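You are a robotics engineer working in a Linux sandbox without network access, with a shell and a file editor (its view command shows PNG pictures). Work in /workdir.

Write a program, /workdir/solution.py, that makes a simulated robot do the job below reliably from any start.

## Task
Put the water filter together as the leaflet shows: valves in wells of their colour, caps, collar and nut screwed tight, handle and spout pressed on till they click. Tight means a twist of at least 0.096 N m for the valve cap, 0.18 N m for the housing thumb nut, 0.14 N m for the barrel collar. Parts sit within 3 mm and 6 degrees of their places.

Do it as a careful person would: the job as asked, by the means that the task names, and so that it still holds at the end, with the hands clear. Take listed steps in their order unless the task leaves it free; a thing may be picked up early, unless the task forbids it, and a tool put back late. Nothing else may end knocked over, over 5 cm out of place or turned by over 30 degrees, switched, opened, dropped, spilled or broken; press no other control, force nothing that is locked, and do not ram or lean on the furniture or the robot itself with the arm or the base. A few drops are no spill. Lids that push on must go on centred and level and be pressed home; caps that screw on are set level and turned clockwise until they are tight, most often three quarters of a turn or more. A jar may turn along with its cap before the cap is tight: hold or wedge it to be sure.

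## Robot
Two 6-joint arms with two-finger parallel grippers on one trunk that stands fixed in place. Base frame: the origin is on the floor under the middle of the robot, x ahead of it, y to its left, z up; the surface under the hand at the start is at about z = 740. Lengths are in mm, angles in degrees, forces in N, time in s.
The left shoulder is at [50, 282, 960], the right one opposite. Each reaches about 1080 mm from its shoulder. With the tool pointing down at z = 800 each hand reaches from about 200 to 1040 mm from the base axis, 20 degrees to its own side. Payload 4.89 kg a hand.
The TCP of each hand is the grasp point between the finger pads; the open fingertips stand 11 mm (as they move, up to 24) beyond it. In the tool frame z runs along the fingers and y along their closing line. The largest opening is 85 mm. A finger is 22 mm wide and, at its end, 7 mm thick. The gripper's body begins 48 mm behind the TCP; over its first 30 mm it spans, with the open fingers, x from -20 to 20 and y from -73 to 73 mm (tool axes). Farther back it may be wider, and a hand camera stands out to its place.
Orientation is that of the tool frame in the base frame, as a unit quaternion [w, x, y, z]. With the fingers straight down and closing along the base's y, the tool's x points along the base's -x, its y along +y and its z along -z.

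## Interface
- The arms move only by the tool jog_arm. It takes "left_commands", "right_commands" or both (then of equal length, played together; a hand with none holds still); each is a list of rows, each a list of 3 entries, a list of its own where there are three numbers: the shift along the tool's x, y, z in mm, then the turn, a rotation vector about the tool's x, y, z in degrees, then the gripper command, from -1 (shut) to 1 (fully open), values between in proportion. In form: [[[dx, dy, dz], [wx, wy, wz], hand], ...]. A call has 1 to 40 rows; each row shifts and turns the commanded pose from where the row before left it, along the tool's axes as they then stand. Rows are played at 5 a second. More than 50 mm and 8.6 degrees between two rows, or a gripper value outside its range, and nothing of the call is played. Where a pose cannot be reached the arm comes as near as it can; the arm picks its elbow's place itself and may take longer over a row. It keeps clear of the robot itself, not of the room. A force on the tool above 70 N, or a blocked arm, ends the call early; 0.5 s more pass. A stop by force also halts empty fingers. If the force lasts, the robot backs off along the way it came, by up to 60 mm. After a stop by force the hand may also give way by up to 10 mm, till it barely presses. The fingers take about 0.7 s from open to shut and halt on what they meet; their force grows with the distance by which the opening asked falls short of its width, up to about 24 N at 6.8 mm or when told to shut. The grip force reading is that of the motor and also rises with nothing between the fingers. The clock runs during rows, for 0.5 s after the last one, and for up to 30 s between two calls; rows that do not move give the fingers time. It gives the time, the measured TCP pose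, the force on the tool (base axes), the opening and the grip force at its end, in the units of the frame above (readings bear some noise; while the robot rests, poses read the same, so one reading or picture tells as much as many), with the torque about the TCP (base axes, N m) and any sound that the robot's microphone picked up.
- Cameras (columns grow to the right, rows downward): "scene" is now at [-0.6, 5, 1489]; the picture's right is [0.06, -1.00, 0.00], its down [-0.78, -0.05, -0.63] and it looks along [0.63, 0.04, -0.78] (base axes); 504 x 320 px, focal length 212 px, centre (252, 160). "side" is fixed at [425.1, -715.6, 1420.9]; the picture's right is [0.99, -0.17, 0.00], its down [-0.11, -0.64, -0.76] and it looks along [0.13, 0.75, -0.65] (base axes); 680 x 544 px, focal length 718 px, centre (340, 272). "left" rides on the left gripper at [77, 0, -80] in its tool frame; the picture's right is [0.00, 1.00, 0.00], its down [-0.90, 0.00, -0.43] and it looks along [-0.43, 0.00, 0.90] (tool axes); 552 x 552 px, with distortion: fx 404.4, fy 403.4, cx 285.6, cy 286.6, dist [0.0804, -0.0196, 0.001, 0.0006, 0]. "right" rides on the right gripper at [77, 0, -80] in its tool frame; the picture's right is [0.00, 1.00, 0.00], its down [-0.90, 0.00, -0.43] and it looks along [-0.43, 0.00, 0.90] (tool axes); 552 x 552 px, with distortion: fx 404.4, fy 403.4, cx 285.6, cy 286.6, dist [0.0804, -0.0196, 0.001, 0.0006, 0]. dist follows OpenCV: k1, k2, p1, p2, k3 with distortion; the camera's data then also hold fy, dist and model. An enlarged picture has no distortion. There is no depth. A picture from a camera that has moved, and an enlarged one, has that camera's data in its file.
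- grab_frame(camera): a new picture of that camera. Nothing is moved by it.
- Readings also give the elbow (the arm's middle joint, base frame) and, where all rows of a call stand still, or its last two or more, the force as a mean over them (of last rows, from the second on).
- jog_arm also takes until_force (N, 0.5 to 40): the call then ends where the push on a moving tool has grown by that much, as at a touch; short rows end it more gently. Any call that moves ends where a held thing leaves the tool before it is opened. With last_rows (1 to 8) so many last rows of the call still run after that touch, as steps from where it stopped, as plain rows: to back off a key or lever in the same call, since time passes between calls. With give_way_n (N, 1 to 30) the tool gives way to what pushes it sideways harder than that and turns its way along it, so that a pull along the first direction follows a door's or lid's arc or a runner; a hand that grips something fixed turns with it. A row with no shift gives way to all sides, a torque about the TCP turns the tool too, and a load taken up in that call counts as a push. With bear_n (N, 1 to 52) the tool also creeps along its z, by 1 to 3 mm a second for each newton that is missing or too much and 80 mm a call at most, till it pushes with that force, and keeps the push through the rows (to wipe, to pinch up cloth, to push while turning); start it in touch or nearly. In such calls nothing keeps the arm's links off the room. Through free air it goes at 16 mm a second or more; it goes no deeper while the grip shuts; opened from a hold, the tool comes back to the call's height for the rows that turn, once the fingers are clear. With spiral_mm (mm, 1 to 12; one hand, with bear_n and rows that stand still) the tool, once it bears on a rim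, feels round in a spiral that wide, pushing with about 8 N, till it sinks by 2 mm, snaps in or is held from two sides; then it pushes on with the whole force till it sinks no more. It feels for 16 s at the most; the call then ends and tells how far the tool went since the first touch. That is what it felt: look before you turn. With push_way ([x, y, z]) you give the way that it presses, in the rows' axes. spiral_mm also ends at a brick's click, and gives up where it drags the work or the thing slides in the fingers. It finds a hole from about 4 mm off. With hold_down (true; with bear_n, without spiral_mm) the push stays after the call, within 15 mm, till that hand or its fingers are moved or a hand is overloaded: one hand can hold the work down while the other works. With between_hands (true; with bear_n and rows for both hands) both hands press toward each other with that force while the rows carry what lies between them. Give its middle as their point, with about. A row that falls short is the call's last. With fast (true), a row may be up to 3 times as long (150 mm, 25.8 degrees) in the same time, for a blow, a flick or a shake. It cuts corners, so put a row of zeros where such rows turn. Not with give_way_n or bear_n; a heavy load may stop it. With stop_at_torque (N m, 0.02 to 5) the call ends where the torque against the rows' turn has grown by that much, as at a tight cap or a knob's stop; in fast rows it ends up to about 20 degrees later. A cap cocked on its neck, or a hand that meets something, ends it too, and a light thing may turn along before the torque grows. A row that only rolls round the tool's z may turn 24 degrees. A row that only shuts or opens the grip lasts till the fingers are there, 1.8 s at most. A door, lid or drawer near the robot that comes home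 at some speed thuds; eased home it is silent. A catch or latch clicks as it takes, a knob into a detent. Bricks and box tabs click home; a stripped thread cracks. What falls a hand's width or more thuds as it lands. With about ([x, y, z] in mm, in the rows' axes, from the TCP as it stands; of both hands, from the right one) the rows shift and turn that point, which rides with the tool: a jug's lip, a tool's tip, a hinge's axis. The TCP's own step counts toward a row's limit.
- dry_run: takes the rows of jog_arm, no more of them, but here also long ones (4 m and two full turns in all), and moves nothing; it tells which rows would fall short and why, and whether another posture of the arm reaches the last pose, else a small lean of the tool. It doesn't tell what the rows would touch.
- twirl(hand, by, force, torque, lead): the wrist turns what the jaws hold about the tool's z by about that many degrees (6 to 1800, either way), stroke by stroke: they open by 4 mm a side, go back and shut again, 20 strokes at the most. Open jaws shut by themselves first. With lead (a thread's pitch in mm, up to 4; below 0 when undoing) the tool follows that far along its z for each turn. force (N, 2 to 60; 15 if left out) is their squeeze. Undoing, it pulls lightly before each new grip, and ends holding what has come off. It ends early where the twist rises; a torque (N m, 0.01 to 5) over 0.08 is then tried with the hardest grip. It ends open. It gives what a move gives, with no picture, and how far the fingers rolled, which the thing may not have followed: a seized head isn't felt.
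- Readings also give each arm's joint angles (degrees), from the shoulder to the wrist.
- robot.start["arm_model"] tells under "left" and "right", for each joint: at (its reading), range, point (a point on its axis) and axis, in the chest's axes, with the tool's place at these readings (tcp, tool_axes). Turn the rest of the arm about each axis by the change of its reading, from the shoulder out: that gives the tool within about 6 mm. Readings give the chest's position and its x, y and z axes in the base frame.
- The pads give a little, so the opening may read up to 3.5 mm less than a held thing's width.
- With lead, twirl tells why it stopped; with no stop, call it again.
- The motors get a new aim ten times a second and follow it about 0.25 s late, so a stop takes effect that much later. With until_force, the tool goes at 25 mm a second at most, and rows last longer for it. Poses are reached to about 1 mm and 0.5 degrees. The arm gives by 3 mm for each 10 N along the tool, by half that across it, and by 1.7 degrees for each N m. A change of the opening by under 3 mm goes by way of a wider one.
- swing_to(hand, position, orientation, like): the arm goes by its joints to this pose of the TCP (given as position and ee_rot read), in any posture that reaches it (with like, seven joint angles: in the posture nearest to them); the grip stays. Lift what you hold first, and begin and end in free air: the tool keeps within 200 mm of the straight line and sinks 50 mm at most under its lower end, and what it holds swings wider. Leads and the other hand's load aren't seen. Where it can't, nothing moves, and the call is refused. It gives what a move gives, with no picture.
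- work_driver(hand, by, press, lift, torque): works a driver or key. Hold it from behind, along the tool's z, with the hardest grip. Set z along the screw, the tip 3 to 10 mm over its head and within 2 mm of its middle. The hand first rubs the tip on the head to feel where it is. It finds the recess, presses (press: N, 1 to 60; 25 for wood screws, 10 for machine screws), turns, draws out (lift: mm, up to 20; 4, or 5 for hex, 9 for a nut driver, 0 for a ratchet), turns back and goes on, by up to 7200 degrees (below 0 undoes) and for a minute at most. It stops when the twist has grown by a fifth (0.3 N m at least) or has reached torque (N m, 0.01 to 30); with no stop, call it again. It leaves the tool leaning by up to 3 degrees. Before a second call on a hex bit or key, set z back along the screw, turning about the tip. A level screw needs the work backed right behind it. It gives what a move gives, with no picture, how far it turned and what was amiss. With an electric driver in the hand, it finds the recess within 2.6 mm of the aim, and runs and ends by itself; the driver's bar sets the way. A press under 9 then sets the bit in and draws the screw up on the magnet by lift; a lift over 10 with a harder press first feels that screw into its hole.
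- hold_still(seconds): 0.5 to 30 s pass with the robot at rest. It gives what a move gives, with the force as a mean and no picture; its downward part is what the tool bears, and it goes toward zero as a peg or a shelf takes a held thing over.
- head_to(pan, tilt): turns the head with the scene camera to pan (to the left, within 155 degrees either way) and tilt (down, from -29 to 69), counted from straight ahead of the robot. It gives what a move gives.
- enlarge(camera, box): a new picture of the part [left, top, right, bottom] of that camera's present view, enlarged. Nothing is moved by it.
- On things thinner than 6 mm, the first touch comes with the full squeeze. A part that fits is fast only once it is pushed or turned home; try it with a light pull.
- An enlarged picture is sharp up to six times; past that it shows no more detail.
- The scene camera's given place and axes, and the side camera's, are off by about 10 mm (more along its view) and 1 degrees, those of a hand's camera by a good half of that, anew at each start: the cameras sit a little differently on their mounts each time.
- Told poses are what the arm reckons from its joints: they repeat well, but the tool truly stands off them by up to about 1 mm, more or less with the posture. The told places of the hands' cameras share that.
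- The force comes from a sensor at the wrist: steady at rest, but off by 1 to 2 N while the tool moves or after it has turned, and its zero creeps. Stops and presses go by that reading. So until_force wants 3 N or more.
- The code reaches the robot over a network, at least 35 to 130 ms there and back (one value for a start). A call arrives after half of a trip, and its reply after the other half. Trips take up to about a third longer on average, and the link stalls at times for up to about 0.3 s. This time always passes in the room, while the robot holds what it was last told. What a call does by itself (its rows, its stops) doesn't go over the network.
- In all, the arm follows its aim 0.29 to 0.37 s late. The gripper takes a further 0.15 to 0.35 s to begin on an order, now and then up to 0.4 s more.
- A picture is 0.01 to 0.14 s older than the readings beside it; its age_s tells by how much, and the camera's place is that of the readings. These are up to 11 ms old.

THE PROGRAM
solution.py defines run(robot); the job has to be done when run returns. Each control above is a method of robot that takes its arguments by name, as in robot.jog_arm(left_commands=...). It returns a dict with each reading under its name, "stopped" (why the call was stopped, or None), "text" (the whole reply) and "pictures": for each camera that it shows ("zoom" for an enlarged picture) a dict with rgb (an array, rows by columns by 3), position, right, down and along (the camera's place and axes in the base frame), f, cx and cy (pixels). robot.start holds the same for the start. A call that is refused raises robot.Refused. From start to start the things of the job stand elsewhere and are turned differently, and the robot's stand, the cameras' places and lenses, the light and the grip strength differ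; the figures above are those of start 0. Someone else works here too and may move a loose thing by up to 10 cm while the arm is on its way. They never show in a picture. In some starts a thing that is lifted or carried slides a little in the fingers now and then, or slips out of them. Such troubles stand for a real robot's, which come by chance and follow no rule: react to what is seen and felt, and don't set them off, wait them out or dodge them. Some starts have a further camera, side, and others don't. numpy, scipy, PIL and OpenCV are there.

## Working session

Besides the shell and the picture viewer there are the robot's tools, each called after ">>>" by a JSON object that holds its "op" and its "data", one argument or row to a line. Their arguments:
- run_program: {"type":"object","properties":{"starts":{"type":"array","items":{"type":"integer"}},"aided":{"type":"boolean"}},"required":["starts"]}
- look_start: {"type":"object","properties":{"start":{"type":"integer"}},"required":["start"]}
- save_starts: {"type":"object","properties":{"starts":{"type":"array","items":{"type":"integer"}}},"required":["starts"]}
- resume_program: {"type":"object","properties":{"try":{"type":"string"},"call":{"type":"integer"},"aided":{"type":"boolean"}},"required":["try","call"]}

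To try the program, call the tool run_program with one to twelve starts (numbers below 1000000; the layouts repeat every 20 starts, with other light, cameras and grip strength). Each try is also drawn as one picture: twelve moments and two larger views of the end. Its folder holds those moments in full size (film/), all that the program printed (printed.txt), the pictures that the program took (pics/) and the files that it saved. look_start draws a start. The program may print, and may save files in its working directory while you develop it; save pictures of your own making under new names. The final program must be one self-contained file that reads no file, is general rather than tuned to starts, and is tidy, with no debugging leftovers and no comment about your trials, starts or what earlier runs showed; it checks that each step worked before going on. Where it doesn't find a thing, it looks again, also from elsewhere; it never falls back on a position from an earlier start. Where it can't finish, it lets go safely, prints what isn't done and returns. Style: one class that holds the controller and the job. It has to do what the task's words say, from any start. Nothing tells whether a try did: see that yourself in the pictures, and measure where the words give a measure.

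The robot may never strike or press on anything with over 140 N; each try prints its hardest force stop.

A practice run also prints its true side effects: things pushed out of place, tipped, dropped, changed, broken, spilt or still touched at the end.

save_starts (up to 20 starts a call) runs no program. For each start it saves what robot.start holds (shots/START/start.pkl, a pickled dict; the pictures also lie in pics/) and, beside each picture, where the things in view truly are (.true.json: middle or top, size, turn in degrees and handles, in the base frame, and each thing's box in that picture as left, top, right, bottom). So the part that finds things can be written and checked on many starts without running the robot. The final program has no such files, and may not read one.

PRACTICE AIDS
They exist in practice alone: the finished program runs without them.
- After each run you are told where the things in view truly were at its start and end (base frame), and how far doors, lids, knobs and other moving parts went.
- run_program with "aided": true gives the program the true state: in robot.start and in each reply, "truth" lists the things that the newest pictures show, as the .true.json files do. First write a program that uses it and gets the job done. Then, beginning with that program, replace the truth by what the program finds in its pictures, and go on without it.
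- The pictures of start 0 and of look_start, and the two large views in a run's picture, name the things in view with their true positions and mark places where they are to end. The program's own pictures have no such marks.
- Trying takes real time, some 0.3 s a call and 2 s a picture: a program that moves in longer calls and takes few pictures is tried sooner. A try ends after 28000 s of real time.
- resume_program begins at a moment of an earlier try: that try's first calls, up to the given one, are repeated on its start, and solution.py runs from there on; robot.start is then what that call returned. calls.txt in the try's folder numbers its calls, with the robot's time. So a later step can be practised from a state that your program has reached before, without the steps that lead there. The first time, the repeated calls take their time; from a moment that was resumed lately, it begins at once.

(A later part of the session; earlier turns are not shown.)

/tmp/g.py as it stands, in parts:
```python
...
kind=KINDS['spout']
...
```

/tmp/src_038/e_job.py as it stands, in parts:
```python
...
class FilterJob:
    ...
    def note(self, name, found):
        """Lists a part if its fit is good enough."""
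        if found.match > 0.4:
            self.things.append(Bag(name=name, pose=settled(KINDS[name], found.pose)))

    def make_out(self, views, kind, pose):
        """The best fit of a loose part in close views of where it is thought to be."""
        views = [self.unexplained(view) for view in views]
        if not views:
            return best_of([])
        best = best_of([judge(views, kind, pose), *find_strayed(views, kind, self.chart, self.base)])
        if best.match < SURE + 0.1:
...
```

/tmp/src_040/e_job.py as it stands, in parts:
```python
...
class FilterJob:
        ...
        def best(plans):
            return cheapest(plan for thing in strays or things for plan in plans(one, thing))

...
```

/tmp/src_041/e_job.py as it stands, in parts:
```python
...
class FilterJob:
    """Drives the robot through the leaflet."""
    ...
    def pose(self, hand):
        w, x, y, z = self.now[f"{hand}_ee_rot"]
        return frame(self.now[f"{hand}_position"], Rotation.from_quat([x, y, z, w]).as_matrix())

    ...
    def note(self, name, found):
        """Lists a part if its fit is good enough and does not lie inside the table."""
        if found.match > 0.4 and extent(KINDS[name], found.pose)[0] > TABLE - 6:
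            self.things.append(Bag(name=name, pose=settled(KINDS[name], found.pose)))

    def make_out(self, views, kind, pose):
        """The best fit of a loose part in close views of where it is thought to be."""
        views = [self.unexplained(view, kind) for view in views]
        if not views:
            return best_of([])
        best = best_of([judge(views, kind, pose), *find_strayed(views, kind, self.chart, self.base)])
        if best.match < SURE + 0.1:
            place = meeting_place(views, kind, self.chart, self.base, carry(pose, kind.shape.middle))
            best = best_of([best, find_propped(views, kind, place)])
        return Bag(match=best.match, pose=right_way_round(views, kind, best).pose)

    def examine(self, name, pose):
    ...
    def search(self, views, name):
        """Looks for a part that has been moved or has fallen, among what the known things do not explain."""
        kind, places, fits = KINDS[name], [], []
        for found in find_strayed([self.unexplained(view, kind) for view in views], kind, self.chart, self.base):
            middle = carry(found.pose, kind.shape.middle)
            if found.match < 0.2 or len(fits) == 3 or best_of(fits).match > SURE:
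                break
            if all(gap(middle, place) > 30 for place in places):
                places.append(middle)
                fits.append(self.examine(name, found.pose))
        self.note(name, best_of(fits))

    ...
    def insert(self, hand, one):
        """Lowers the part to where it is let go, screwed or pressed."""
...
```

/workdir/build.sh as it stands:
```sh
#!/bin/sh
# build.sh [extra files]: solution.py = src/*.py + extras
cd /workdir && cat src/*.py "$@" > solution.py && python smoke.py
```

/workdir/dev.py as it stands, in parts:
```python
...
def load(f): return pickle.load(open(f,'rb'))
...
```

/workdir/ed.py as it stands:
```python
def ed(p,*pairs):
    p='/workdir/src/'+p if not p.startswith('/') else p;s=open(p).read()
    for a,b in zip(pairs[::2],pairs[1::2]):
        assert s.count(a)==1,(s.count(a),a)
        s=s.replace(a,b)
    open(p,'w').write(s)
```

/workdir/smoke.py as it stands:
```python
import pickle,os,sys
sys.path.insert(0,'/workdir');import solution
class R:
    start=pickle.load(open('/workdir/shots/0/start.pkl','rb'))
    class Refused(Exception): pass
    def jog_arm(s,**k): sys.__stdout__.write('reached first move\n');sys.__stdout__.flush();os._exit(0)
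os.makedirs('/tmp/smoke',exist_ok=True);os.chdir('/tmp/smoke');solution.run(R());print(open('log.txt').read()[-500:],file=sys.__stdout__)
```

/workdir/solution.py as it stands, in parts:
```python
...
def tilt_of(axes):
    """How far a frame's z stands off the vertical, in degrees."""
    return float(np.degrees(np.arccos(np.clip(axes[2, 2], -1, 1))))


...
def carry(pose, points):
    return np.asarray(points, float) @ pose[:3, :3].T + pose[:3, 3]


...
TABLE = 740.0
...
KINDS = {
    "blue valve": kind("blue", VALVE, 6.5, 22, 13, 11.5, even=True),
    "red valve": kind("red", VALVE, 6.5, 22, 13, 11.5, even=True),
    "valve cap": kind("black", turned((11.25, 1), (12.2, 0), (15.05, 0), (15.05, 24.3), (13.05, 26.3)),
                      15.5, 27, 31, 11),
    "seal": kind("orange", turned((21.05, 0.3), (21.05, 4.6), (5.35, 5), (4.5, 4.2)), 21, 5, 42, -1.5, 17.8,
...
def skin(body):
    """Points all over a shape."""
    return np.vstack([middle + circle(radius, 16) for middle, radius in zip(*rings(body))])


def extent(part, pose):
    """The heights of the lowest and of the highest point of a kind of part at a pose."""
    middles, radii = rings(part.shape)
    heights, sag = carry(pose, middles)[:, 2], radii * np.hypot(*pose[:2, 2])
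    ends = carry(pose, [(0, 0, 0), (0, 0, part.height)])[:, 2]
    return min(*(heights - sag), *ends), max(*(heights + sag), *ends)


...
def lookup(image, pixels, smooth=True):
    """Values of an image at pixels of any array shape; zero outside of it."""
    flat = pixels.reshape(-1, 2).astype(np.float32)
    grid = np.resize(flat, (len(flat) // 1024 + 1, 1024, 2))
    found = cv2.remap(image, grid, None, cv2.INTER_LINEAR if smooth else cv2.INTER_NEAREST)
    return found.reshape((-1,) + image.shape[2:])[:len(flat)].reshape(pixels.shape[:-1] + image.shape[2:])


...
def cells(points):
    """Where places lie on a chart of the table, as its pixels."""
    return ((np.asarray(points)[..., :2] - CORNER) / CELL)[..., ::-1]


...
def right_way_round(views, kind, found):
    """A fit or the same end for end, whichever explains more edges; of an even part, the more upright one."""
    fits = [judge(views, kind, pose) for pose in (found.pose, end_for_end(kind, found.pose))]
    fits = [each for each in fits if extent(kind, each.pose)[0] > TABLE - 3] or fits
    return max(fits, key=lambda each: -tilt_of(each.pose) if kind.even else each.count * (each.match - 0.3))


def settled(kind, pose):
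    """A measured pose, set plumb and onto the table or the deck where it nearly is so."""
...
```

View /tmp/m.png

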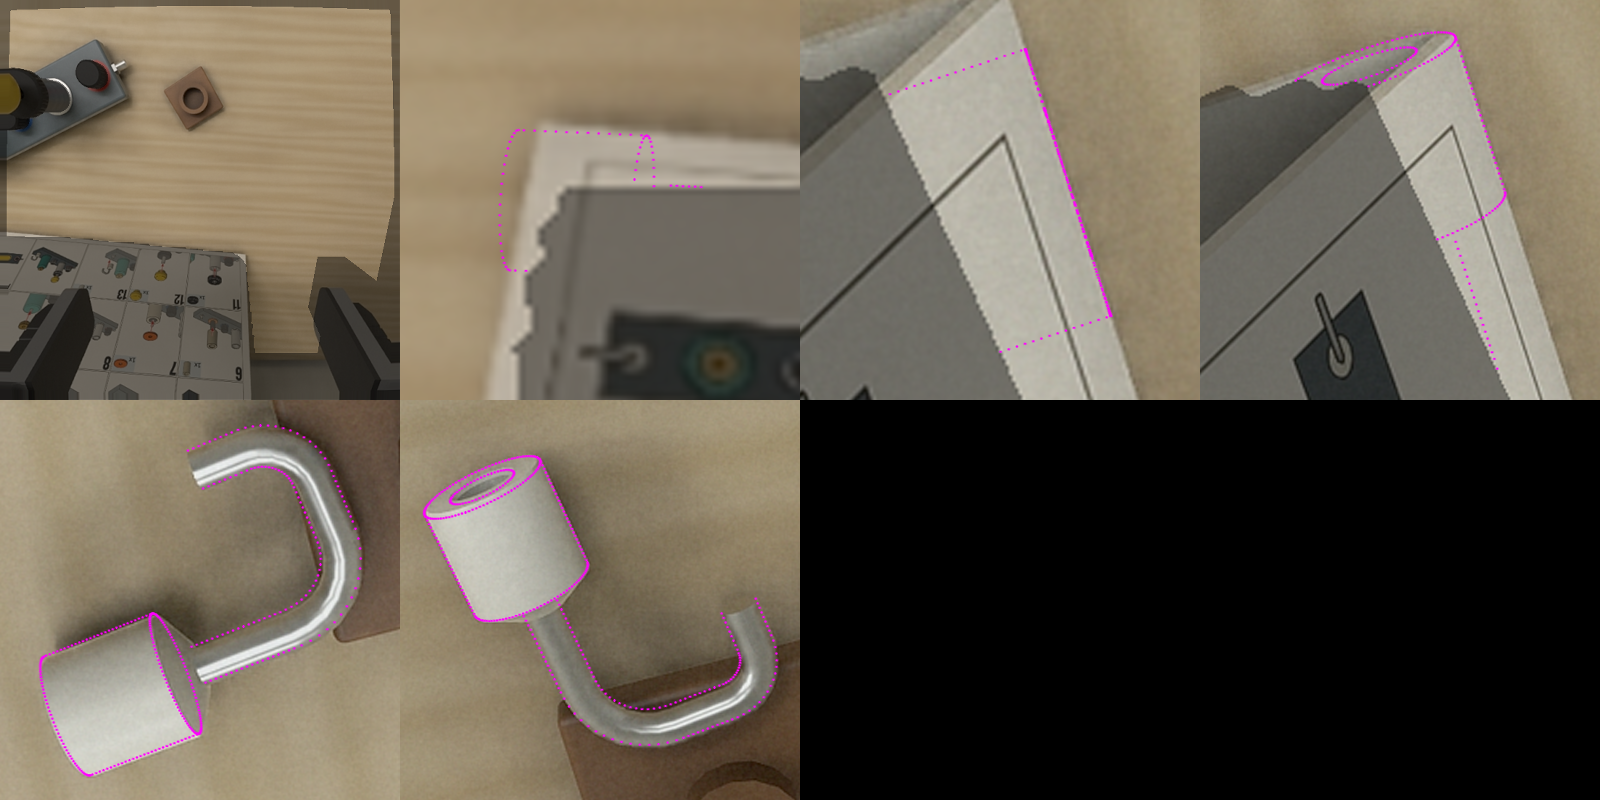

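```bash
cd /workdir && python - <<'EOF'
from ed import ed
ed('e_job.py',
'''        """Lists a part if its fit is good enough and does not lie inside the table."""
        if found.match > 0.4 and extent(KINDS[name], found.pose)[0] > TABLE - 6:
            self.things.append(Bag(name=name, pose=settled(KINDS[name], found.pose)))
''','''        """Lists a part if its fit is good enough."""
        if found.match > 0.4:
            self.things.append(Bag(name=name, pose=settled(KINDS[name], found.pose)))

    def possible(self, kind, pose):
        """Whether a part at a pose reaches neither into the table nor into the leaflet."""
        points = carry(pose, skin(kind.shape))
        ground = TABLE + np.maximum(lookup(self.chart.leaflet, cells(points), False) - 20, 0)
        return bool((points[:, 2] > ground - 6).all())
''',
'''        return Bag(match=best.match, pose=right_way_round(views, kind, best).pose)
''','''        pose = right_way_round(views, kind, best).pose
        return Bag(match=best.match * self.possible(kind, pose), pose=pose)
''',
"len(fits) == 3 or","len(fits) == 4 or")
EOF
./build.sh && cat > /tmp/g3.py <<'EOF'
import sys,glob;sys.path.insert(0,'/workdir')
import dev
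from solution import *
n=bad=odd=0
for f in sorted(glob.glob('runs/0[23]*/state*.pkl')):
    try: st=dev.load(f)
    except Exception: continue
    if st['chart'] is None or not hasattr(st['chart'],'leaflet'): continue
    s=FilterJob.__new__(FilterJob);vars(s).update(st)
    for t in s.things:
        n+=1;odd+=tilt_of(t.pose)>12
        if not s.possible(KINDS[t.name],t.pose): bad+=1;print(f,t.name,t.pose[:3,3].round(),round(tilt_of(t.pose)),np.round(extent(KINDS[t.name],t.pose)))
print(n,odd,bad)
EOF
timeout 250 python /tmp/g3.py | tail -20; timeout 300 python /tmp/g.py | grep examined
```

```text
reached first move
runs/038_start302/state427.pkl ceramic element [778. 318. 751.] 87 [730. 776.]
5699 28 1
examined 0.00 [762.  -17.7 752.8] tilt 88 aim -6 mid [773.4  -18.76 753.27] usable [1] leaf [0.] ext [741. 765.]
examined 0.00 [762.  -17.7 752.8] tilt 88 aim -6 mid [773.4  -18.76 753.27] usable [1] leaf [0.] ext [741. 765.]
```

```bash
cd /workdir && grep -nE "=====|MISHAP|plan |examine|TRUTH sweep|on site|pic .* surround" runs/038_start302/log.txt | awk '/===== ceramic/{f=1} /===== seal/{if(f)exit} f' | cut -c1-170
```

```text
292:===== ceramic element rod
293:plan right ceramic element [ 507.4 -169.4  740. ] tilt 0 aim 88 head 0 cost 6.4 open 58 lean 0 w 42
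303:MISHAP the ceramic element slipped out of the fingers
323:TRUTH sweep {(297.0, -890.0, 21.0, -153.0, 90)}
325:  pic 52 surround
327:  pic 53 surround
329:  pic 54 surround
331:  pic 55 surround
332:on site? no
335:MISHAP no ceramic element was found within reach
355:TRUTH sweep {(297.0, -890.0, 21.0, -153.0, 90)}
357:  pic 64 surround
359:  pic 65 surround
361:  pic 66 surround
363:  pic 67 surround
364:on site? no
367:MISHAP no ceramic element was found within reach
387:TRUTH sweep {(297.0, -890.0, 21.0, -153.0, 90)}
389:  pic 76 surround
391:  pic 77 surround
393:  pic 78 surround
395:  pic 79 surround
396:on site? no
399:MISHAP no ceramic element was found within reach
419:TRUTH sweep {(297.0, -890.0, 21.0, -153.0, 90)}
421:  pic 88 surround
423:  pic 89 surround
425:  pic 90 surround
427:  pic 91 surround
428:on site? no
430:examine ceramic element [778.6 -40.4 789.2] tilt 92 aim -84 head 99
432:  pic 92 surround
434:  pic 93 surround
436:  pic 94 surround
438:  pic 95 surround
439:examined False [ 807.8 -103.7  755.2] tilt 83 aim 96 head 96 m 0.27
442:MISHAP no ceramic element was found within reach
462:TRUTH sweep {(297.0, -890.0, 21.0, -153.0, 90)}
464:  pic 104 surround
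466:  pic 105 surround
468:  pic 106 surround
470:  pic 107 surround
471:on site? no
474:MISHAP no ceramic element was found within reach
494:TRUTH sweep {(297.0, -890.0, 21.0, -153.0, 90)}
496:  pic 116 surround
498:  pic 117 surround
500:  pic 118 surround
502:  pic 119 surround
503:on site? no
505:examine ceramic element [774.6 317.1 758.5] tilt 90 aim -86 head 90
508:  pic 120 surround
510:  pic 121 surround
511:examined True [778.3 318.2 750.8] tilt 87 aim -87 head -87 m 0.44
514:plan left ceramic element [778.3 318.2 750.8] tilt 87 aim -87 head -87 cost 29.3 open 85 lean 30 w 70
521:MISHAP the fingers did not get hold of the ceramic element
```

```bash
cd /workdir && ./build.sh && cp -r src /tmp/src_043 && cp solution.py /tmp/solution_043.py && md5sum solution.py && awk 'length>120' solution.py | wc -l && grep -nE "open\(|pickle|truth|print\(" solution.py; python - <<'EOF'
import ast,re
src=open('solution.py').read();t=ast.parse(src)
names=[n.name for n in ast.walk(t) if isinstance(n,ast.FunctionDef)]+[x.id for n in t.body if isinstance(n,ast.Assign) for x in n.targets if isinstance(x,ast.Name)]
print('unused:',[n for n in names if len(re.findall(r'\b'+n+r'\b',src))<2])
EOF
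```

```text
reached first move
0884624f2d55eec6052b7fad05ca1116  solution.py
0
1613:                print(f"{one.name}: {mishap}")
1626:            print(f"The hands could not be cleared: {mishap}")
1632:                print("Not done:", ", ".join(f"{rest.name} on the {rest.site}" for rest in STEPS[len(self.done):]))
unused: ['run', '__init__']
```

>>> {"op": "run_program", "data": {
  "starts": [272,273,274,275,276,277,278,279,286,4701,58203,913409]
}}

```text
start 272: the program ran to its end; ended at 1230 s after 812 calls; force stops 0; side effects: none; picture: runs/043_start272/film.png
truly, at the start (base frame, mm): filter base middle [530.0, 37.0, 801.0], turned -92.0 degrees; red valve middle [629.0, -58.0, 751.0], turned 174.0 degrees; blue valve middle [381.0, 128.0, 751.0], turned 53.0 degrees; seal middle [432.0, -87.0, 760.0], turned -97.0 degrees; seal middle [423.0, -156.0, 760.0], turned -97.0 degrees; carbon core middle [639.0, 150.0, 775.0], turned -24.0 degrees; ceramic element middle [588.0, -158.0, 775.0], turned -97.0 degrees; filter housing middle [715.0, 145.0, 782.0], turned -149.0 degrees; piston middle [720.0, 230.0, 806.0], turned -92.0 degrees; valve cap middle [542.0, 319.0, 753.0], turned 141.0 degrees; valve cap middle [519.0, 458.0, 753.0], turned -40.0 degrees; housing thumb nut middle [442.0, -261.0, 747.0], turned 149.0 degrees; barrel collar middle [726.0, 353.0, 748.0], turned -151.0 degrees; pump handle middle [417.0, 467.0, 756.0], turned 179.0 degrees; spout middle [348.0, -98.0, 771.0], turned 179.0 degrees; piston stand middle [720.0, 230.0, 752.0], turned -92.0 degrees
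truly, at the end (base frame, mm): filter base middle [530.0, 38.0, 801.0], turned -92.0 degrees; red valve middle [534.0, 150.0, 777.0], turned 101.0 degrees; blue valve middle [530.0, 30.0, 777.0], turned -159.0 degrees; seal middle [527.0, -33.0, 843.0], turned -118.0 degrees; seal middle [527.0, -34.0, 768.0], turned -96.0 degrees; carbon core middle [527.0, -33.0, 806.0], turned 33.0 degrees; ceramic element middle [527.0, -33.0, 806.0], turned -75.0 degrees; filter housing middle [527.0, -33.0, 808.0], turned -96.0 degrees; piston middle [531.0, 90.0, 822.0], turned -43.0 degrees; valve cap middle [534.0, 150.0, 780.0], turned 89.0 degrees; valve cap middle [529.0, 31.0, 780.0], turned 68.0 degrees; housing thumb nut middle [527.0, -33.0, 857.0], turned 109.0 degrees; barrel collar middle [532.0, 91.0, 840.0], turned -114.0 degrees; pump handle middle [531.0, 90.0, 881.0], turned 147.0 degrees; spout middle [524.0, -110.0, 801.0], turned -92.0 degrees

start 273: the program ran to its end; ended at 1218 s after 742 calls; force stops 0; side effects: none; picture: runs/043_start273/film.png
truly, at the start (base frame, mm): filter base middle [487.0, -108.0, 801.0], turned -99.0 degrees; red valve middle [513.0, 88.0, 751.0], turned 164.0 degrees; blue valve middle [606.0, -18.0, 751.0], turned -80.0 degrees; seal middle [346.0, -186.0, 760.0], turned -101.0 degrees; seal middle [332.0, -255.0, 760.0], turned -101.0 degrees; carbon core middle [524.0, -302.0, 775.0], turned -103.0 degrees; ceramic element middle [600.0, -279.0, 775.0], turned -150.0 degrees; filter housing middle [445.0, -360.0, 782.0], turned 153.0 degrees; piston middle [611.0, 156.0, 806.0], turned -101.0 degrees; valve cap middle [651.0, -7.0, 753.0], turned -8.0 degrees; valve cap middle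 [340.0, 223.0, 753.0], turned 64.0 degrees; housing thumb nut middle [585.0, -422.0, 747.0], turned 99.0 degrees; barrel collar middle [439.0, 144.0, 748.0], turned 179.0 degrees; pump handle middle [332.0, -6.0, 756.0], turned 109.0 degrees; spout middle [308.0, 72.0, 771.0], turned 22.0 degrees; seal rest middle [339.0, -221.0, 753.0], turned -101.0 degrees
truly, at the end (base frame, mm): filter base middle [486.0, -109.0, 801.0], turned -99.0 degrees; red valve middle [505.0, 3.0, 777.0], turned 164.0 degrees; blue valve middle [486.0, -116.0, 777.0], turned 30.0 degrees; seal middle [475.0, -179.0, 768.0], turned -100.0 degrees; seal middle [475.0, -179.0, 843.0], turned -105.0 degrees; carbon core middle [475.0, -178.0, 806.0], turned -64.0 degrees; ceramic element middle [475.0, -179.0, 806.0], turned -127.0 degrees; filter housing middle [475.0, -179.0, 808.0], turned 167.0 degrees; valve cap middle [504.0, 3.0, 780.0], turned -87.0 degrees; valve cap middle [485.0, -116.0, 780.0], turned 114.0 degrees; housing thumb nut middle [475.0, -179.0, 857.0], turned 65.0 degrees; barrel collar middle [495.0, -56.0, 840.0], turned -122.0 degrees; pump handle middle [495.0, -57.0, 881.0], turned 112.0 degrees; spout middle [462.0, -254.0, 801.0], turned -99.0 degrees; seal rest middle [339.0, -221.0, 753.0], turned -101.0 degrees
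pump handle: the pump handle is no longer where it was

start 274: the program ran to its end; ended at 1425 s after 803 calls; force stops 0; side effects: none; picture: runs/043_start274/film.png
truly, at the start (base frame, mm): filter base middle [521.0, -88.0, 801.0], turned 115.0 degrees; red valve middle [434.0, 218.0, 751.0], turned 87.0 degrees; blue valve middle [354.0, 151.0, 751.0], turned 55.0 degrees; seal middle [375.0, -184.0, 760.0], turned -95.0 degrees; seal middle [369.0, -254.0, 760.0], turned -95.0 degrees; carbon core middle [311.0, -92.0, 775.0], turned 168.0 degrees; ceramic element middle [549.0, -321.0, 775.0], turned 175.0 degrees; filter housing middle [462.0, -355.0, 782.0], turned -69.0 degrees; piston middle [561.0, 150.0, 806.0], turned -113.0 degrees; valve cap middle [511.0, 350.0, 753.0], turned -25.0 degrees; valve cap middle [677.0, 116.0, 753.0], turned -118.0 degrees; housing thumb nut middle [390.0, -366.0, 747.0], turned 11.0 degrees; barrel collar middle [627.0, 249.0, 748.0], turned 24.0 degrees; pump handle middle [466.0, 131.0, 756.0], turned 71.0 degrees; spout middle [306.0, 181.0, 771.0], turned -74.0 degrees; piston stand middle [561.0, 150.0, 752.0], turned -113.0 degrees
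truly, at the end (base frame, mm): filter base middle [520.0, -92.0, 801.0], turned 115.0 degrees; red valve middle [568.0, -194.0, 777.0], turned -168.0 degrees; blue valve middle [517.0, -85.0, 777.0], turned 30.0 degrees; seal middle [490.0, -28.0, 768.0], turned -174.0 degrees; seal middle [490.0, -28.0, 843.0], turned -172.0 degrees; carbon core middle [490.0, -27.0, 806.0], turned 112.0 degrees; ceramic element middle [491.0, -27.0, 806.0], turned 131.0 degrees; filter housing middle [490.0, -27.0, 808.0], turned -120.0 degrees; piston middle [542.0, -140.0, 822.0], turned -128.0 degrees; valve cap middle [517.0, -85.0, 780.0], turned -60.0 degrees; valve cap middle [568.0, -194.0, 780.0], turned 47.0 degrees; housing thumb nut middle [490.0, -27.0, 857.0], turned -98.0 degrees; barrel collar middle [542.0, -140.0, 840.0], turned -1.0 degrees; pump handle middle [542.0, -140.0, 881.0], turned 7.0 degrees; spout middle [458.0, 42.0, 801.0], turned 115.0 degrees; seal rest middle [372.0, -219.0, 753.0], turned -95.0 degrees
seal: the seal does not go onto the rod

start 275: the program ran to its end; ended at 1086 s after 642 calls; force stops 0; side effects: none; picture: runs/043_start275/film.png
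truly, at the start (base frame, mm): filter base middle [607.0, -25.0, 801.0], turned -90.0 degrees; red valve middle [414.0, 83.0, 751.0], turned 125.0 degrees; blue valve middle [490.0, -54.0, 751.0], turned 56.0 degrees; seal middle [466.0, -111.0, 760.0], turned -88.0 degrees; seal middle [469.0, -181.0, 760.0], turned -88.0 degrees; carbon core middle [598.0, 165.0, 775.0], turned -33.0 degrees; ceramic element middle [700.0, -100.0, 775.0], turned -96.0 degrees; filter housing middle [552.0, -250.0, 782.0], turned -76.0 degrees; piston middle [667.0, 218.0, 806.0], turned -73.0 degrees; valve cap middle [703.0, 67.0, 753.0], turned 129.0 degrees; valve cap middle [467.0, 227.0, 753.0], turned -151.0 degrees; housing thumb nut middle [659.0, -236.0, 747.0], turned 100.0 degrees; barrel collar middle [490.0, 162.0, 748.0], turned -171.0 degrees; pump handle middle [485.0, 82.0, 756.0], turned -179.0 degrees; spout middle [415.0, -294.0, 771.0], turned -7.0 degrees; piston stand middle [667.0, 218.0, 752.0], turned -73.0 degrees
truly, at the end (base frame, mm): filter base middle [606.0, -24.0, 801.0], turned -91.0 degrees; red valve middle [607.0, 88.0, 777.0], turned 104.0 degrees; blue valve middle [606.0, -31.0, 777.0], turned 95.0 degrees; seal middle [605.0, -95.0, 768.0], turned -99.0 degrees; seal middle [605.0, -95.0, 843.0], turned -87.0 degrees; carbon core middle [605.0, -95.0, 806.0], turned 25.0 degrees; ceramic element middle [605.0, -95.0, 806.0], turned -85.0 degrees; filter housing middle [605.0, -95.0, 808.0], turned -64.0 degrees; piston middle [607.0, 28.0, 822.0], turned -13.0 degrees; valve cap middle [607.0, 89.0, 780.0], turned 98.0 degrees; valve cap middle [606.0, -31.0, 780.0], turned 19.0 degrees; housing thumb nut middle [605.0, -95.0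, 857.0], turned 45.0 degrees; barrel collar middle [607.0, 29.0, 840.0], turned -82.0 degrees; pump handle middle [607.0, 28.0, 881.0], turned -79.0 degrees; spout middle [604.0, -172.0, 801.0], turned -91.0 degrees

start 276: the program ran to its end; ended at 1046 s after 618 calls; force stops 0; side effects: none; picture: runs/043_start276/film.png
truly, at the start (base frame, mm): filter base middle [509.0, 89.0, 801.0], turned -91.0 degrees; red valve middle [355.0, 398.0, 751.0], turned 67.0 degrees; blue valve middle [300.0, -107.0, 751.0], turned -37.0 degrees; seal middle [393.0, 14.0, 760.0], turned -74.0 degrees; seal middle [411.0, -54.0, 760.0], turned -74.0 degrees; carbon core middle [583.0, -68.0, 775.0], turned 142.0 degrees; ceramic element middle [374.0, -171.0, 775.0], turned 15.0 degrees; filter housing middle [265.0, -47.0, 782.0], turned -107.0 degrees; piston middle [621.0, 359.0, 806.0], turned -73.0 degrees; valve cap middle [488.0, 440.0, 753.0], turned 99.0 degrees; valve cap middle [413.0, 300.0, 753.0], turned 48.0 degrees; housing thumb nut middle [303.0, 65.0, 747.0], turned 1.0 degrees; barrel collar middle [413.0, 506.0, 748.0], turned -76.0 degrees; pump handle middle [351.0, 286.0, 756.0], turned -90.0 degrees; spout middle [541.0, 301.0, 771.0], turned 14.0 degrees; seal rest middle [402.0, -20.0, 753.0], turned -74.0 degrees
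truly, at the end (base frame, mm): filter base middle [508.0, 89.0, 801.0], turned -92.0 degrees; red valve middle [511.0, 202.0, 777.0], turned -5.0 degrees; blue valve middle [508.0, 81.0, 777.0], turned 151.0 degrees; seal middle [506.0, 18.0, 843.0], turned -21.0 degrees; seal middle [505.0, 18.0, 768.0], turned 13.0 degrees; carbon core middle [506.0, 17.0, 806.0], turned 168.0 degrees; ceramic element middle [505.0, 18.0, 806.0], turned 25.0 degrees; filter housing middle [506.0, 17.0, 808.0], turned -44.0 degrees; piston middle [510.0, 142.0, 822.0], turned -36.0 degrees; valve cap middle [508.0, 82.0, 780.0], turned -153.0 degrees; valve cap middle [512.0, 202.0, 780.0], turned -4.0 degrees; housing thumb nut middle [506.0, 18.0, 857.0], turned -9.0 degrees; barrel collar middle [510.0, 142.0, 840.0], turned -69.0 degrees; pump handle middle [510.0, 142.0, 881.0], turned -41.0 degrees; spout middle [504.0, -59.0, 801.0], turned -92.0 degrees; piston stand middle [621.0, 359.0, 752.0], turned -73.0 degrees

start 277: the program ran to its end; ended at 1457 s after 912 calls; force stops 0; side effects: none; picture: runs/043_start277/film.png
truly, at the start (base frame, mm): filter base middle [585.0, -8.0, 801.0], turned -92.0 degrees; red valve middle [699.0, 345.0, 751.0], turned 163.0 degrees; blue valve middle [442.0, 79.0, 751.0], turned -108.0 degrees; seal middle [486.0, -142.0, 760.0], turned -88.0 degrees; seal middle [489.0, -212.0, 760.0], turned -88.0 degrees; carbon core middle [405.0, -257.0, 775.0], turned 95.0 degrees; ceramic element middle [675.0, -27.0, 775.0], turned 91.0 degrees; filter housing middle [609.0, -226.0, 782.0], turned 44.0 degrees; piston middle [759.0, 205.0, 806.0], turned -87.0 degrees; valve cap middle [629.0, 299.0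, 753.0], turned -55.0 degrees; valve cap middle [674.0, 166.0, 753.0], turned 98.0 degrees; housing thumb nut middle [626.0, -312.0, 747.0], turned 14.0 degrees; barrel collar middle [552.0, 234.0, 748.0], turned -155.0 degrees; pump handle middle [465.0, 167.0, 756.0], turned -70.0 degrees; spout middle [725.0, -201.0, 771.0], turned 132.0 degrees; seal rest middle [487.0, -177.0, 753.0], turned -88.0 degrees
truly, at the end (base frame, mm): filter base middle [585.0, -8.0, 801.0], turned -93.0 degrees; red valve middle [590.0, 105.0, 777.0], turned 100.0 degrees; blue valve middle [585.0, -16.0, 777.0], turned -21.0 degrees; seal middle [582.0, -79.0, 843.0], turned -91.0 degrees; seal middle [581.0, -79.0, 768.0], turned -86.0 degrees; carbon core middle [582.0, -79.0, 806.0], turned 143.0 degrees; ceramic element middle [582.0, -79.0, 806.0], turned 103.0 degrees; filter housing middle [582.0, -80.0, 808.0], turned 49.0 degrees; piston middle [587.0, 44.0, 822.0], turned -29.0 degrees; valve cap middle [590.0, 105.0, 780.0], turned -115.0 degrees; valve cap middle [585.0, -15.0, 780.0], turned -124.0 degrees; housing thumb nut middle [582.0, -79.0, 857.0], turned -34.0 degrees; barrel collar middle [587.0, 45.0, 840.0], turned -96.0 degrees; pump handle middle [587.0, 44.0, 881.0], turned -2.0 degrees; spout middle [578.0, -156.0, 801.0], turned -92.0 degrees
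valve cap: the valve cap is no longer where it was

start 278: the program ran to its end; ended at 1452 s after 909 calls; force stops 0; side effects: none; picture: runs/043_start278/film.png
truly, at the start (base frame, mm): filter base middle [572.0, 10.0, 801.0], turned -88.0 degrees; red valve middle [343.0, 295.0, 751.0], turned 30.0 degrees; blue valve middle [650.0, 109.0, 751.0], turned -132.0 degrees; seal middle [408.0, -136.0, 760.0], turned -83.0 degrees; seal middle [416.0, -205.0, 760.0], turned -83.0 degrees; carbon core middle [484.0, -72.0, 775.0], turned -3.0 degrees; ceramic element middle [665.0, -135.0, 775.0], turned 77.0 degrees; filter housing middle [521.0, -290.0, 782.0], turned 37.0 degrees; piston middle [670.0, 187.0, 806.0], turned -74.0 degrees; valve cap middle [448.0, 142.0, 753.0], turned -10.0 degrees; valve cap middle [620.0, 265.0, 753.0], turned 82.0 degrees; housing thumb nut middle [606.0, -344.0, 747.0], turned 105.0 degrees; barrel collar middle [539.0, 237.0, 748.0], turned -76.0 degrees; pump handle middle [708.0, 0.0, 756.0], turned -127.0 degrees; spout middle [351.0, -43.0, 771.0], turned 139.0 degrees; piston stand middle [670.0, 187.0, 752.0], turned -74.0 degrees
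truly, at the end (base frame, mm): filter base middle [571.0, 9.0, 801.0], turned -88.0 degrees; red valve middle [568.0, 122.0, 777.0], turned -18.0 degrees; blue valve middle [571.0, 3.0, 777.0], turned -4.0 degrees; seal middle [573.0, -62.0, 768.0], turned 171.0 degrees; seal middle [573.0, -61.0, 843.0], turned -178.0 degrees; carbon core middle [573.0, -62.0, 806.0], turned -81.0 degrees; ceramic element middle [574.0, -62.0, 806.0], turned 1.0 degrees; filter housing middle [572.0, -62.0, 808.0], turned -49.0 degrees; piston middle [570.0, 63.0, 822.0], turned -112.0 degrees; valve cap middle [571.0, 2.0, 780.0], turned 142.0 degrees; valve cap middle [568.0, 122.0, 780.0], turned 33.0 degrees; housing thumb nut middle [573.0, -62.0, 857.0], turned -54.0 degrees; barrel collar middle [570.0, 62.0, 840.0], turned -115.0 degrees; pump handle middle [570.0, 63.0, 881.0], turned -156.0 degrees; spout middle [575.0, -138.0, 801.0], turned -89.0 degrees
blue valve: the blue valve is no longer where it was
housing thumb nut: the housing thumb nut slipped out of the fingers

start 279: the program ran to its end; ended at 1603 s after 929 calls; force stops 0; side effects: none; picture: runs/043_start279/film.png
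truly, at the start (base frame, mm): filter base middle [560.0, -37.0, 801.0], turned 79.0 degrees; red valve middle [261.0, 308.0, 751.0], turned -59.0 degrees; blue valve middle [313.0, -80.0, 751.0], turned 20.0 degrees; seal middle [404.0, -140.0, 760.0], turned -95.0 degrees; seal middle [397.0, -210.0, 760.0], turned -95.0 degrees; carbon core middle [512.0, -349.0, 775.0], turned -107.0 degrees; ceramic element middle [441.0, -419.0, 775.0], turned 85.0 degrees; filter housing middle [428.0, 31.0, 782.0], turned 90.0 degrees; piston middle [566.0, 172.0, 806.0], turned -99.0 degrees; valve cap middle [509.0, 309.0, 753.0], turned -64.0 degrees; valve cap middle [369.0, 354.0, 753.0], turned 67.0 degrees; housing thumb nut middle [257.0, -240.0, 747.0], turned -151.0 degrees; barrel collar middle [427.0, 224.0, 748.0], turned -152.0 degrees; pump handle middle [338.0, 96.0, 756.0], turned 166.0 degrees; spout middle [279.0, 198.0, 771.0], turned -11.0 degrees; piston stand middle [566.0, 172.0, 752.0], turned -99.0 degrees
truly, at the end (base frame, mm): filter base middle [560.0, -37.0, 801.0], turned 79.0 degrees; red valve middle [539.0, -148.0, 777.0], turned 16.0 degrees; blue valve middle [561.0, -30.0, 777.0], turned -63.0 degrees; seal middle [574.0, 33.0, 768.0], turned -7.0 degrees; seal middle [574.0, 32.0, 843.0], turned -103.0 degrees; carbon core middle [574.0, 33.0, 806.0], turned -58.0 degrees; ceramic element middle [574.0, 32.0, 806.0], turned 125.0 degrees; filter housing middle [574.0, 32.0, 808.0], turned 123.0 degrees; piston middle [550.0, -88.0, 822.0], turned -46.0 degrees; valve cap middle [562.0, -30.0, 780.0], turned -126.0 degrees; valve cap middle [538.0, -148.0, 780.0], turned 175.0 degrees; housing thumb nut middle [574.0, 33.0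, 857.0], turned 160.0 degrees; barrel collar middle [550.0, -89.0, 840.0], turned -105.0 degrees; pump handle middle [550.0, -88.0, 881.0], turned 155.0 degrees; spout middle [589.0, 108.0, 801.0], turned 79.0 degrees
blue valve: the blue valve is no longer where it was
housing thumb nut: the housing thumb nut slipped out of the fingers
housing thumb nut: the housing thumb nut slipped out of the fingers

start 286: the program ran to its end; ended at 1289 s after 745 calls; force stops 0; side effects: none; picture: runs/043_start286/film.png
truly, at the start (base frame, mm): filter base middle [591.0, 81.0, 801.0], turned -65.0 degrees; red valve middle [370.0, 243.0, 751.0], turned 79.0 degrees; blue valve middle [366.0, 188.0, 751.0], turned -17.0 degrees; seal middle [439.0, 3.0, 760.0], turned -90.0 degrees; seal middle [440.0, -67.0, 760.0], turned -90.0 degrees; carbon core middle [419.0, 161.0, 775.0], turned -21.0 degrees; ceramic element middle [358.0, 54.0, 775.0], turned -11.0 degrees; filter housing middle [527.0, -303.0, 782.0], turned 96.0 degrees; piston middle [568.0, 308.0, 806.0], turned -59.0 degrees; valve cap middle [630.0, 389.0, 753.0], turned -86.0 degrees; valve cap middle [568.0, 431.0, 753.0], turned 74.0 degrees; housing thumb nut middle [374.0, -185.0, 747.0], turned 89.0 degrees; barrel collar middle [481.0, 477.0, 748.0], turned 41.0 degrees; pump handle middle [608.0, 528.0, 756.0], turned -178.0 degrees; spout middle [349.0, -66.0, 771.0], turned -22.0 degrees; seal rest middle [439.0, -32.0, 753.0], turned -90.0 degrees
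truly, at the end (base frame, mm): filter base middle [590.0, 82.0, 801.0], turned -65.0 degrees; red valve middle [542.0, 184.0, 777.0], turned 63.0 degrees; blue valve middle [593.0, 76.0, 777.0], turned 78.0 degrees; seal middle [620.0, 17.0, 843.0], turned -123.0 degrees; seal middle [620.0, 18.0, 768.0], turned -65.0 degrees; carbon core middle [619.0, 18.0, 806.0], turned -27.0 degrees; ceramic element middle [620.0, 18.0, 806.0], turned -24.0 degrees; filter housing middle [620.0, 18.0, 808.0], turned 44.0 degrees; piston middle [568.0, 131.0, 822.0], turned -85.0 degrees; valve cap middle [593.0, 75.0, 780.0], turned -22.0 degrees; valve cap middle [542.0, 184.0, 780.0], turned 28.0 degrees; housing thumb nut middle [620.0, 17.0, 857.0], turned 18.0 degrees; barrel collar middle [567.0, 130.0, 840.0], turned -14.0 degrees; pump handle middle [568.0, 130.0, 881.0], turned 67.0 degrees; spout middle [652.0, -52.0, 801.0], turned -65.0 degrees; piston stand middle [568.0, 308.0, 752.0], turned -59.0 degrees
filter housing: the filter housing is no longer where it was

start 4701: the program ran to its end; ended at 1177 s after 774 calls; force stops 0; side effects: none; picture: runs/043_start4701/film.png
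truly, at the start (base frame, mm): filter base middle [514.0, -76.0, 801.0], turned 81.0 degrees; red valve middle [646.0, 231.0, 751.0], turned 40.0 degrees; blue valve middle [424.0, -47.0, 751.0], turned -117.0 degrees; seal middle [368.0, -149.0, 760.0], turned -74.0 degrees; seal middle [387.0, -217.0, 760.0], turned -74.0 degrees; carbon core middle [322.0, -295.0, 775.0], turned 98.0 degrees; ceramic element middle [433.0, -298.0, 775.0], turned -92.0 degrees; filter housing middle [611.0, -312.0, 782.0], turned 149.0 degrees; piston middle [577.0, 242.0, 806.0], turned -107.0 degrees; valve cap middle [390.0, 233.0, 753.0], turned 167.0 degrees; valve cap middle [383.0, 298.0, 753.0], turned 67.0 degrees; housing thumb nut middle [376.0, -318.0, 747.0], turned 3.0 degrees; barrel collar middle [536.0, 379.0, 748.0], turned 119.0 degrees; pump handle middle [377.0, 108.0, 756.0], turned 38.0 degrees; spout middle [523.0, 160.0, 771.0], turned 31.0 degrees; piston stand middle [577.0, 242.0, 752.0], turned -107.0 degrees
truly, at the end (base frame, mm): filter base middle [513.0, -76.0, 801.0], turned 81.0 degrees; seal middle [524.0, -6.0, 768.0], turned -104.0 degrees; seal middle [524.0, -6.0, 843.0], turned -77.0 degrees; carbon core middle [524.0, -6.0, 806.0], turned 139.0 degrees; ceramic element middle [524.0, -6.0, 806.0], turned -68.0 degrees; filter housing middle [524.0, -5.0, 808.0], turned 156.0 degrees; piston middle [505.0, -129.0, 822.0], turned -66.0 degrees; valve cap middle [514.0, -69.0, 780.0], turned 148.0 degrees; valve cap middle [496.0, -188.0, 780.0], turned 179.0 degrees; housing thumb nut middle [524.0, -6.0, 857.0], turned -37.0 degrees; barrel collar middle [505.0, -128.0, 840.0], turned 151.0 degrees; pump handle middle [505.0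, -129.0, 881.0], turned 29.0 degrees; spout middle [536.0, 70.0, 801.0], turned 81.0 degrees

start 58203: the program ran to its end; ended at 1171 s after 704 calls; force stops 0; side effects: none; picture: runs/043_start58203/film.png
truly, at the start (base frame, mm): filter base middle [646.0, -6.0, 801.0], turned 76.0 degrees; red valve middle [825.0, -47.0, 751.0], turned 91.0 degrees; blue valve middle [650.0, 179.0, 751.0], turned 78.0 degrees; seal middle [522.0, -89.0, 760.0], turned -90.0 degrees; seal middle [522.0, -159.0, 760.0], turned -90.0 degrees; carbon core middle [476.0, -234.0, 775.0], turned 107.0 degrees; ceramic element middle [615.0, -347.0, 775.0], turned -77.0 degrees; filter housing middle [797.0, -291.0, 782.0], turned 26.0 degrees; piston middle [783.0, 205.0, 806.0], turned -78.0 degrees; valve cap middle [680.0, 327.0, 753.0], turned 75.0 degrees; valve cap middle [875.0, 338.0, 753.0], turned 156.0 degrees; housing thumb nut middle [764.0, -125.0, 747.0], turned 26.0 degrees; barrel collar middle [503.0, 80.0, 748.0], turned 78.0 degrees; pump handle middle [499.0, 316.0, 756.0], turned -34.0 degrees; spout middle [512.0, 201.0, 771.0], turned 170.0 degrees; seal rest middle [522.0, -124.0, 753.0], turned -90.0 degrees
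truly, at the end (base frame, mm): filter base middle [645.0, -6.0, 801.0], turned 76.0 degrees; red valve middle [617.0, -116.0, 777.0], turned -143.0 degrees; blue valve middle [647.0, 1.0, 777.0], turned 105.0 degrees; seal middle [663.0, 63.0, 768.0], turned -12.0 degrees; seal middle [663.0, 63.0, 843.0], turned -46.0 degrees; carbon core middle [663.0, 63.0, 806.0], turned 133.0 degrees; ceramic element middle [663.0, 63.0, 806.0], turned -49.0 degrees; filter housing middle [662.0, 63.0, 808.0], turned 31.0 degrees; piston middle [632.0, -57.0, 822.0], turned -32.0 degrees; valve cap middle [647.0, 1.0, 780.0], turned 10.0 degrees; valve cap middle [617.0, -115.0, 780.0], turned -80.0 degrees; housing thumb nut middle [663.0, 63.0, 857.0], turned -39.0 degrees; barrel collar middle [632.0, -57.0, 840.0], turned 54.0 degrees; pump handle middle [632.0, -57.0, 881.0], turned 1.0 degrees; spout middle [682.0, 137.0, 801.0], turned 76.0 degrees

start 913409: the program ran to its end; ended at 1302 s after 761 calls; force stops 0; side effects: none; picture: runs/043_start913409/film.png
truly, at the start (base frame, mm): filter base middle [514.0, -44.0, 801.0], turned -92.0 degrees; red valve middle [415.0, 92.0, 751.0], turned -47.0 degrees; blue valve middle [633.0, -251.0, 751.0], turned -159.0 degrees; seal middle [356.0, -160.0, 760.0], turned -67.0 degrees; seal middle [383.0, -224.0, 760.0], turned -67.0 degrees; carbon core middle [438.0, -90.0, 775.0], turned -26.0 degrees; ceramic element middle [629.0, -175.0, 775.0], turned -157.0 degrees; filter housing middle [653.0, 5.0, 782.0], turned 163.0 degrees; piston middle [448.0, 224.0, 806.0], turned -92.0 degrees; valve cap middle [363.0, 47.0, 753.0], turned 17.0 degrees; valve cap middle [432.0, 142.0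, 753.0], turned 105.0 degrees; housing thumb nut middle [478.0, -298.0, 747.0], turned 165.0 degrees; barrel collar middle [364.0, 298.0, 748.0], turned 176.0 degrees; pump handle middle [619.0, -83.0, 756.0], turned -169.0 degrees; spout middle [353.0, 118.0, 771.0], turned 180.0 degrees; piston stand middle [448.0, 224.0, 752.0], turned -92.0 degrees
truly, at the end (base frame, mm): filter base middle [515.0, -45.0, 801.0], turned -113.0 degrees; red valve middle [559.0, 59.0, 777.0], turned -50.0 degrees; blue valve middle [512.0, -51.0, 777.0], turned -113.0 degrees; seal middle [487.0, -110.0, 843.0], turned -95.0 degrees; seal middle [487.0, -109.0, 768.0], turned -9.0 degrees; carbon core middle [487.0, -110.0, 806.0], turned 1.0 degrees; ceramic element middle [487.0, -110.0, 806.0], turned -158.0 degrees; filter housing middle [487.0, -109.0, 808.0], turned 131.0 degrees; piston middle [536.0, 5.0, 822.0], turned -55.0 degrees; valve cap middle [512.0, -51.0, 780.0], turned 63.0 degrees; valve cap middle [559.0, 59.0, 780.0], turned 2.0 degrees; housing thumb nut middle [487.0, -110.0, 857.0], turned 95.0 degrees; barrel collar middle [535.0, 4.0, 840.0], turned -157.0 degrees; pump handle middle [536.0, 5.0, 881.0], turned 168.0 degrees; spout middle [457.0, -180.0, 801.0], turned -113.0 degrees; piston stand middle [448.0, 224.0, 752.0], turned -92.0 degrees
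valve cap: the red well is not where it was
filter housing: the filter housing is no longer where it was
```

```bash
cd /workdir; cat tight2.py | cut -c1-220; python tight2.py cap '037_*' | cut -c1-200 | head -60
```

```text
import re,sys,glob
for pat in sys.argv[2:]:
  for f in sorted(glob.glob(f'runs/{pat}/log.txt')):
    for s in open(f).read().split('=====')[1:]:
        name=s.split('\n')[0].strip()
        if sys.argv[1] not in name: continue
        st=[];g=0
        for l in s.split('\n'):
            if 'regrip<tighten' in l: st.append([]);g=re.search(r' w \S+ (\S+)',l).group(1)
            if 'twist<wring' in l: st[-1].append(9.99 if 'STOP' in l else float(re.search(r'T \[.*?, .*?, (.*?)\]',l).group(1)))
        print(f.split('/')[1][-3:],'g',g,'peaks',*[round(100*max(x)) for x in st],'| last',*[round(100*t) for t in sum(st,[])[-12:]])
241 g 37.4 peaks 34 | last 14 13 17 18 18 19 18 16 19 19 17 34
241 g 37.5 peaks 21 49 | last 16 14 15 17 17 19 18 19 16 21 15 49
242 g 32.4 peaks 49 | last 8 14 9 17 17 17 14 18 19 19 16 49
242 g 32.5 peaks 44 | last 14 16 17 18 16 16 16 19 19 17 21 44
243 g 39.3 peaks 48 | last 15 16 17 19 18 17 16 18 21 19 25 48
243 g 38.6 peaks 27 | last 14 17 17 12 16 20 16 20 17 19 17 27
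244 g 33.0 peaks 37 | last 17 17 15 18 16 18 17 17 17 22 24 37
244 g 32.9 peaks 58 | last 16 15 17 17 18 18 18 19 19 17 16 58
246 g 36.9 peaks 44 | last 16 16 17 18 17 18 18 17 18 18 18 44
246 g 36.4 peaks 49 | last 15 16 16 17 15 18 18 20 17 18 20 49
248 g 42.9 peaks 34 | last 17 15 18 18 18 17 18 18 15 16 15 34
248 g 43.1 peaks 28 | last 11 15 15 17 18 18 18 18 19 20 19 28
249 g 29.1 peaks 39 | last 16 17 17 18 16 18 18 19 18 19 19 39
249 g 29.3 peaks 46 | last 15 14 16 17 17 19 18 18 18 17 18 46
250 g 44.9 peaks 75 | last 14 15 17 14 18 21 19 19 18 18 16 75
250 g 44.4 peaks 29 | last 14 13 12 2 15 17 17 16 18 14 17 29
252 g 26.1 peaks 28 | last 10 15 16 18 19 12 17 18 19 16 16 28
252 g 25.6 peaks 29 | last 15 15 18 18 18 17 18 18 18 18 23 29
253 g 28.6 peaks 26 | last 14 18 15 18 16 19 18 16 18 20 16 26
253 g 27.5 peaks 31 | last 17 14 14 16 14 18 17 18 14 18 17 31
257 g 34.8 peaks 45 | last 13 14 16 16 16 18 16 16 13 20 18 45
257 g 34.9 peaks 35 | last 15 17 17 16 14 18 14 17 17 15 17 35
258 g 28.8 peaks 29 | last 16 12 12 13 18 18 19 16 19 20 18 29
258 g 28.7 peaks 29 | last 12 4 16 18 18 17 18 19 18 18 20 29
```

```bash
cd /workdir && python - <<'EOF'
import glob
# runs of ~1 s jog calls (nudges) in each try
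for d in sorted(glob.glob('runs/04[13]_*')):
    L=[l.split() for l in open(d+'/calls.txt')];t=[float(x[1]) for x in L]
    runs=[];n=0
    for i in range(1,len(L)):
        if L[i][3]=='jog_arm' and t[i]-t[i-1]<1.35: n+=1
        else:
            if n>=4: runs.append((i-n,n))
            n=0
    print(d[5:],' '.join(f'{n}' for i,n in runs), '| first', runs[:3] if '913409' in d else '')
EOF
```

```text
041_start260 4 22 4 24 5 4 5 5 4 5 15 21 23 23 12 8 21 23 23 23 17 6 23 23 23 24 5 21 5 | first 
041_start261 4 5 26 4 26 4 14 26 23 23 23 24 24 25 26 4 4 27 5 5 | first 
041_start262 4 22 23 4 5 4 4 15 24 21 22 23 22 24 23 25 24 23 23 24 5 4 | first 
041_start263 5 22 24 5 16 25 25 26 26 26 25 26 27 5 4 24 | first 
041_start264 5 16 7 21 4 5 15 21 25 23 24 26 25 25 23 23 24 5 4 21 5 | first 
041_start265 25 4 23 4 4 4 5 15 26 25 25 24 15 7 22 23 21 4 23 4 | first 
041_start266 23 4 23 4 4 4 16 26 27 27 26 25 26 13 11 4 24 | first 
041_start267 4 27 25 4 4 4 5 15 27 28 25 26 6 4 4 22 | first 
041_start268 5 25 14 6 5 4 4 5 16 23 20 10 9 20 22 23 22 24 22 21 21 4 4 22 5 5 | first 
041_start269 5 4 20 23 5 5 5 4 5 4 4 5 15 27 28 12 12 25 26 27 4 24 5 | first 
041_start270 4 27 4 25 4 5 5 4 4 5 15 28 27 27 27 28 4 4 21 4 | first 
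041_start271 4 24 24 5 4 5 5 4 4 5 15 8 16 24 25 25 25 27 14 10 4 4 22 5 | first 
043_start272 5 4 29 4 22 5 4 5 4 15 25 22 22 23 22 22 21 20 21 23 21 21 20 17 21 5 21 5 | first 
043_start273 24 25 4 5 4 4 4 15 26 23 23 24 24 25 25 24 24 4 4 4 25 5 | first 
043_start274 4 4 28 4 20 4 4 15 25 23 23 25 25 24 19 20 22 23 24 24 4 19 | first 
043_start275 5 4 4 23 21 4 5 4 4 5 16 27 26 26 27 27 27 4 12 5 5 | first 
043_start276 4 4 20 23 5 4 4 5 4 4 16 27 25 25 9 15 24 26 4 19 | first 
043_start277 5 42 20 32 4 4 4 4 4 15 18 19 18 19 19 20 20 21 19 18 20 20 19 15 18 19 20 4 4 23 4 4 | first 
043_start278 4 5 4 26 4 21 5 5 4 4 4 4 15 22 21 22 21 23 24 23 22 21 22 23 24 22 21 22 25 5 | first 
043_start279 5 4 32 4 18 4 4 5 4 4 15 19 21 22 21 22 22 23 24 25 23 23 22 24 4 19 5 5 | first 
043_start286 4 19 4 22 4 4 4 4 4 4 15 26 23 24 23 23 25 24 26 26 4 4 19 4 | first 
043_start4701 5 23 4 20 5 4 5 4 4 5 15 21 23 24 24 25 25 5 9 7 23 22 23 24 25 4 20 5 | first 
043_start58203 4 24 24 4 4 4 15 24 22 23 22 23 23 24 22 22 23 4 27 4 | first 
043_start913409 5 4 4 12 26 22 5 4 5 5 15 24 25 24 25 25 25 24 26 4 23 | first [(50, 5), (72, 4), (92, 4)]
```

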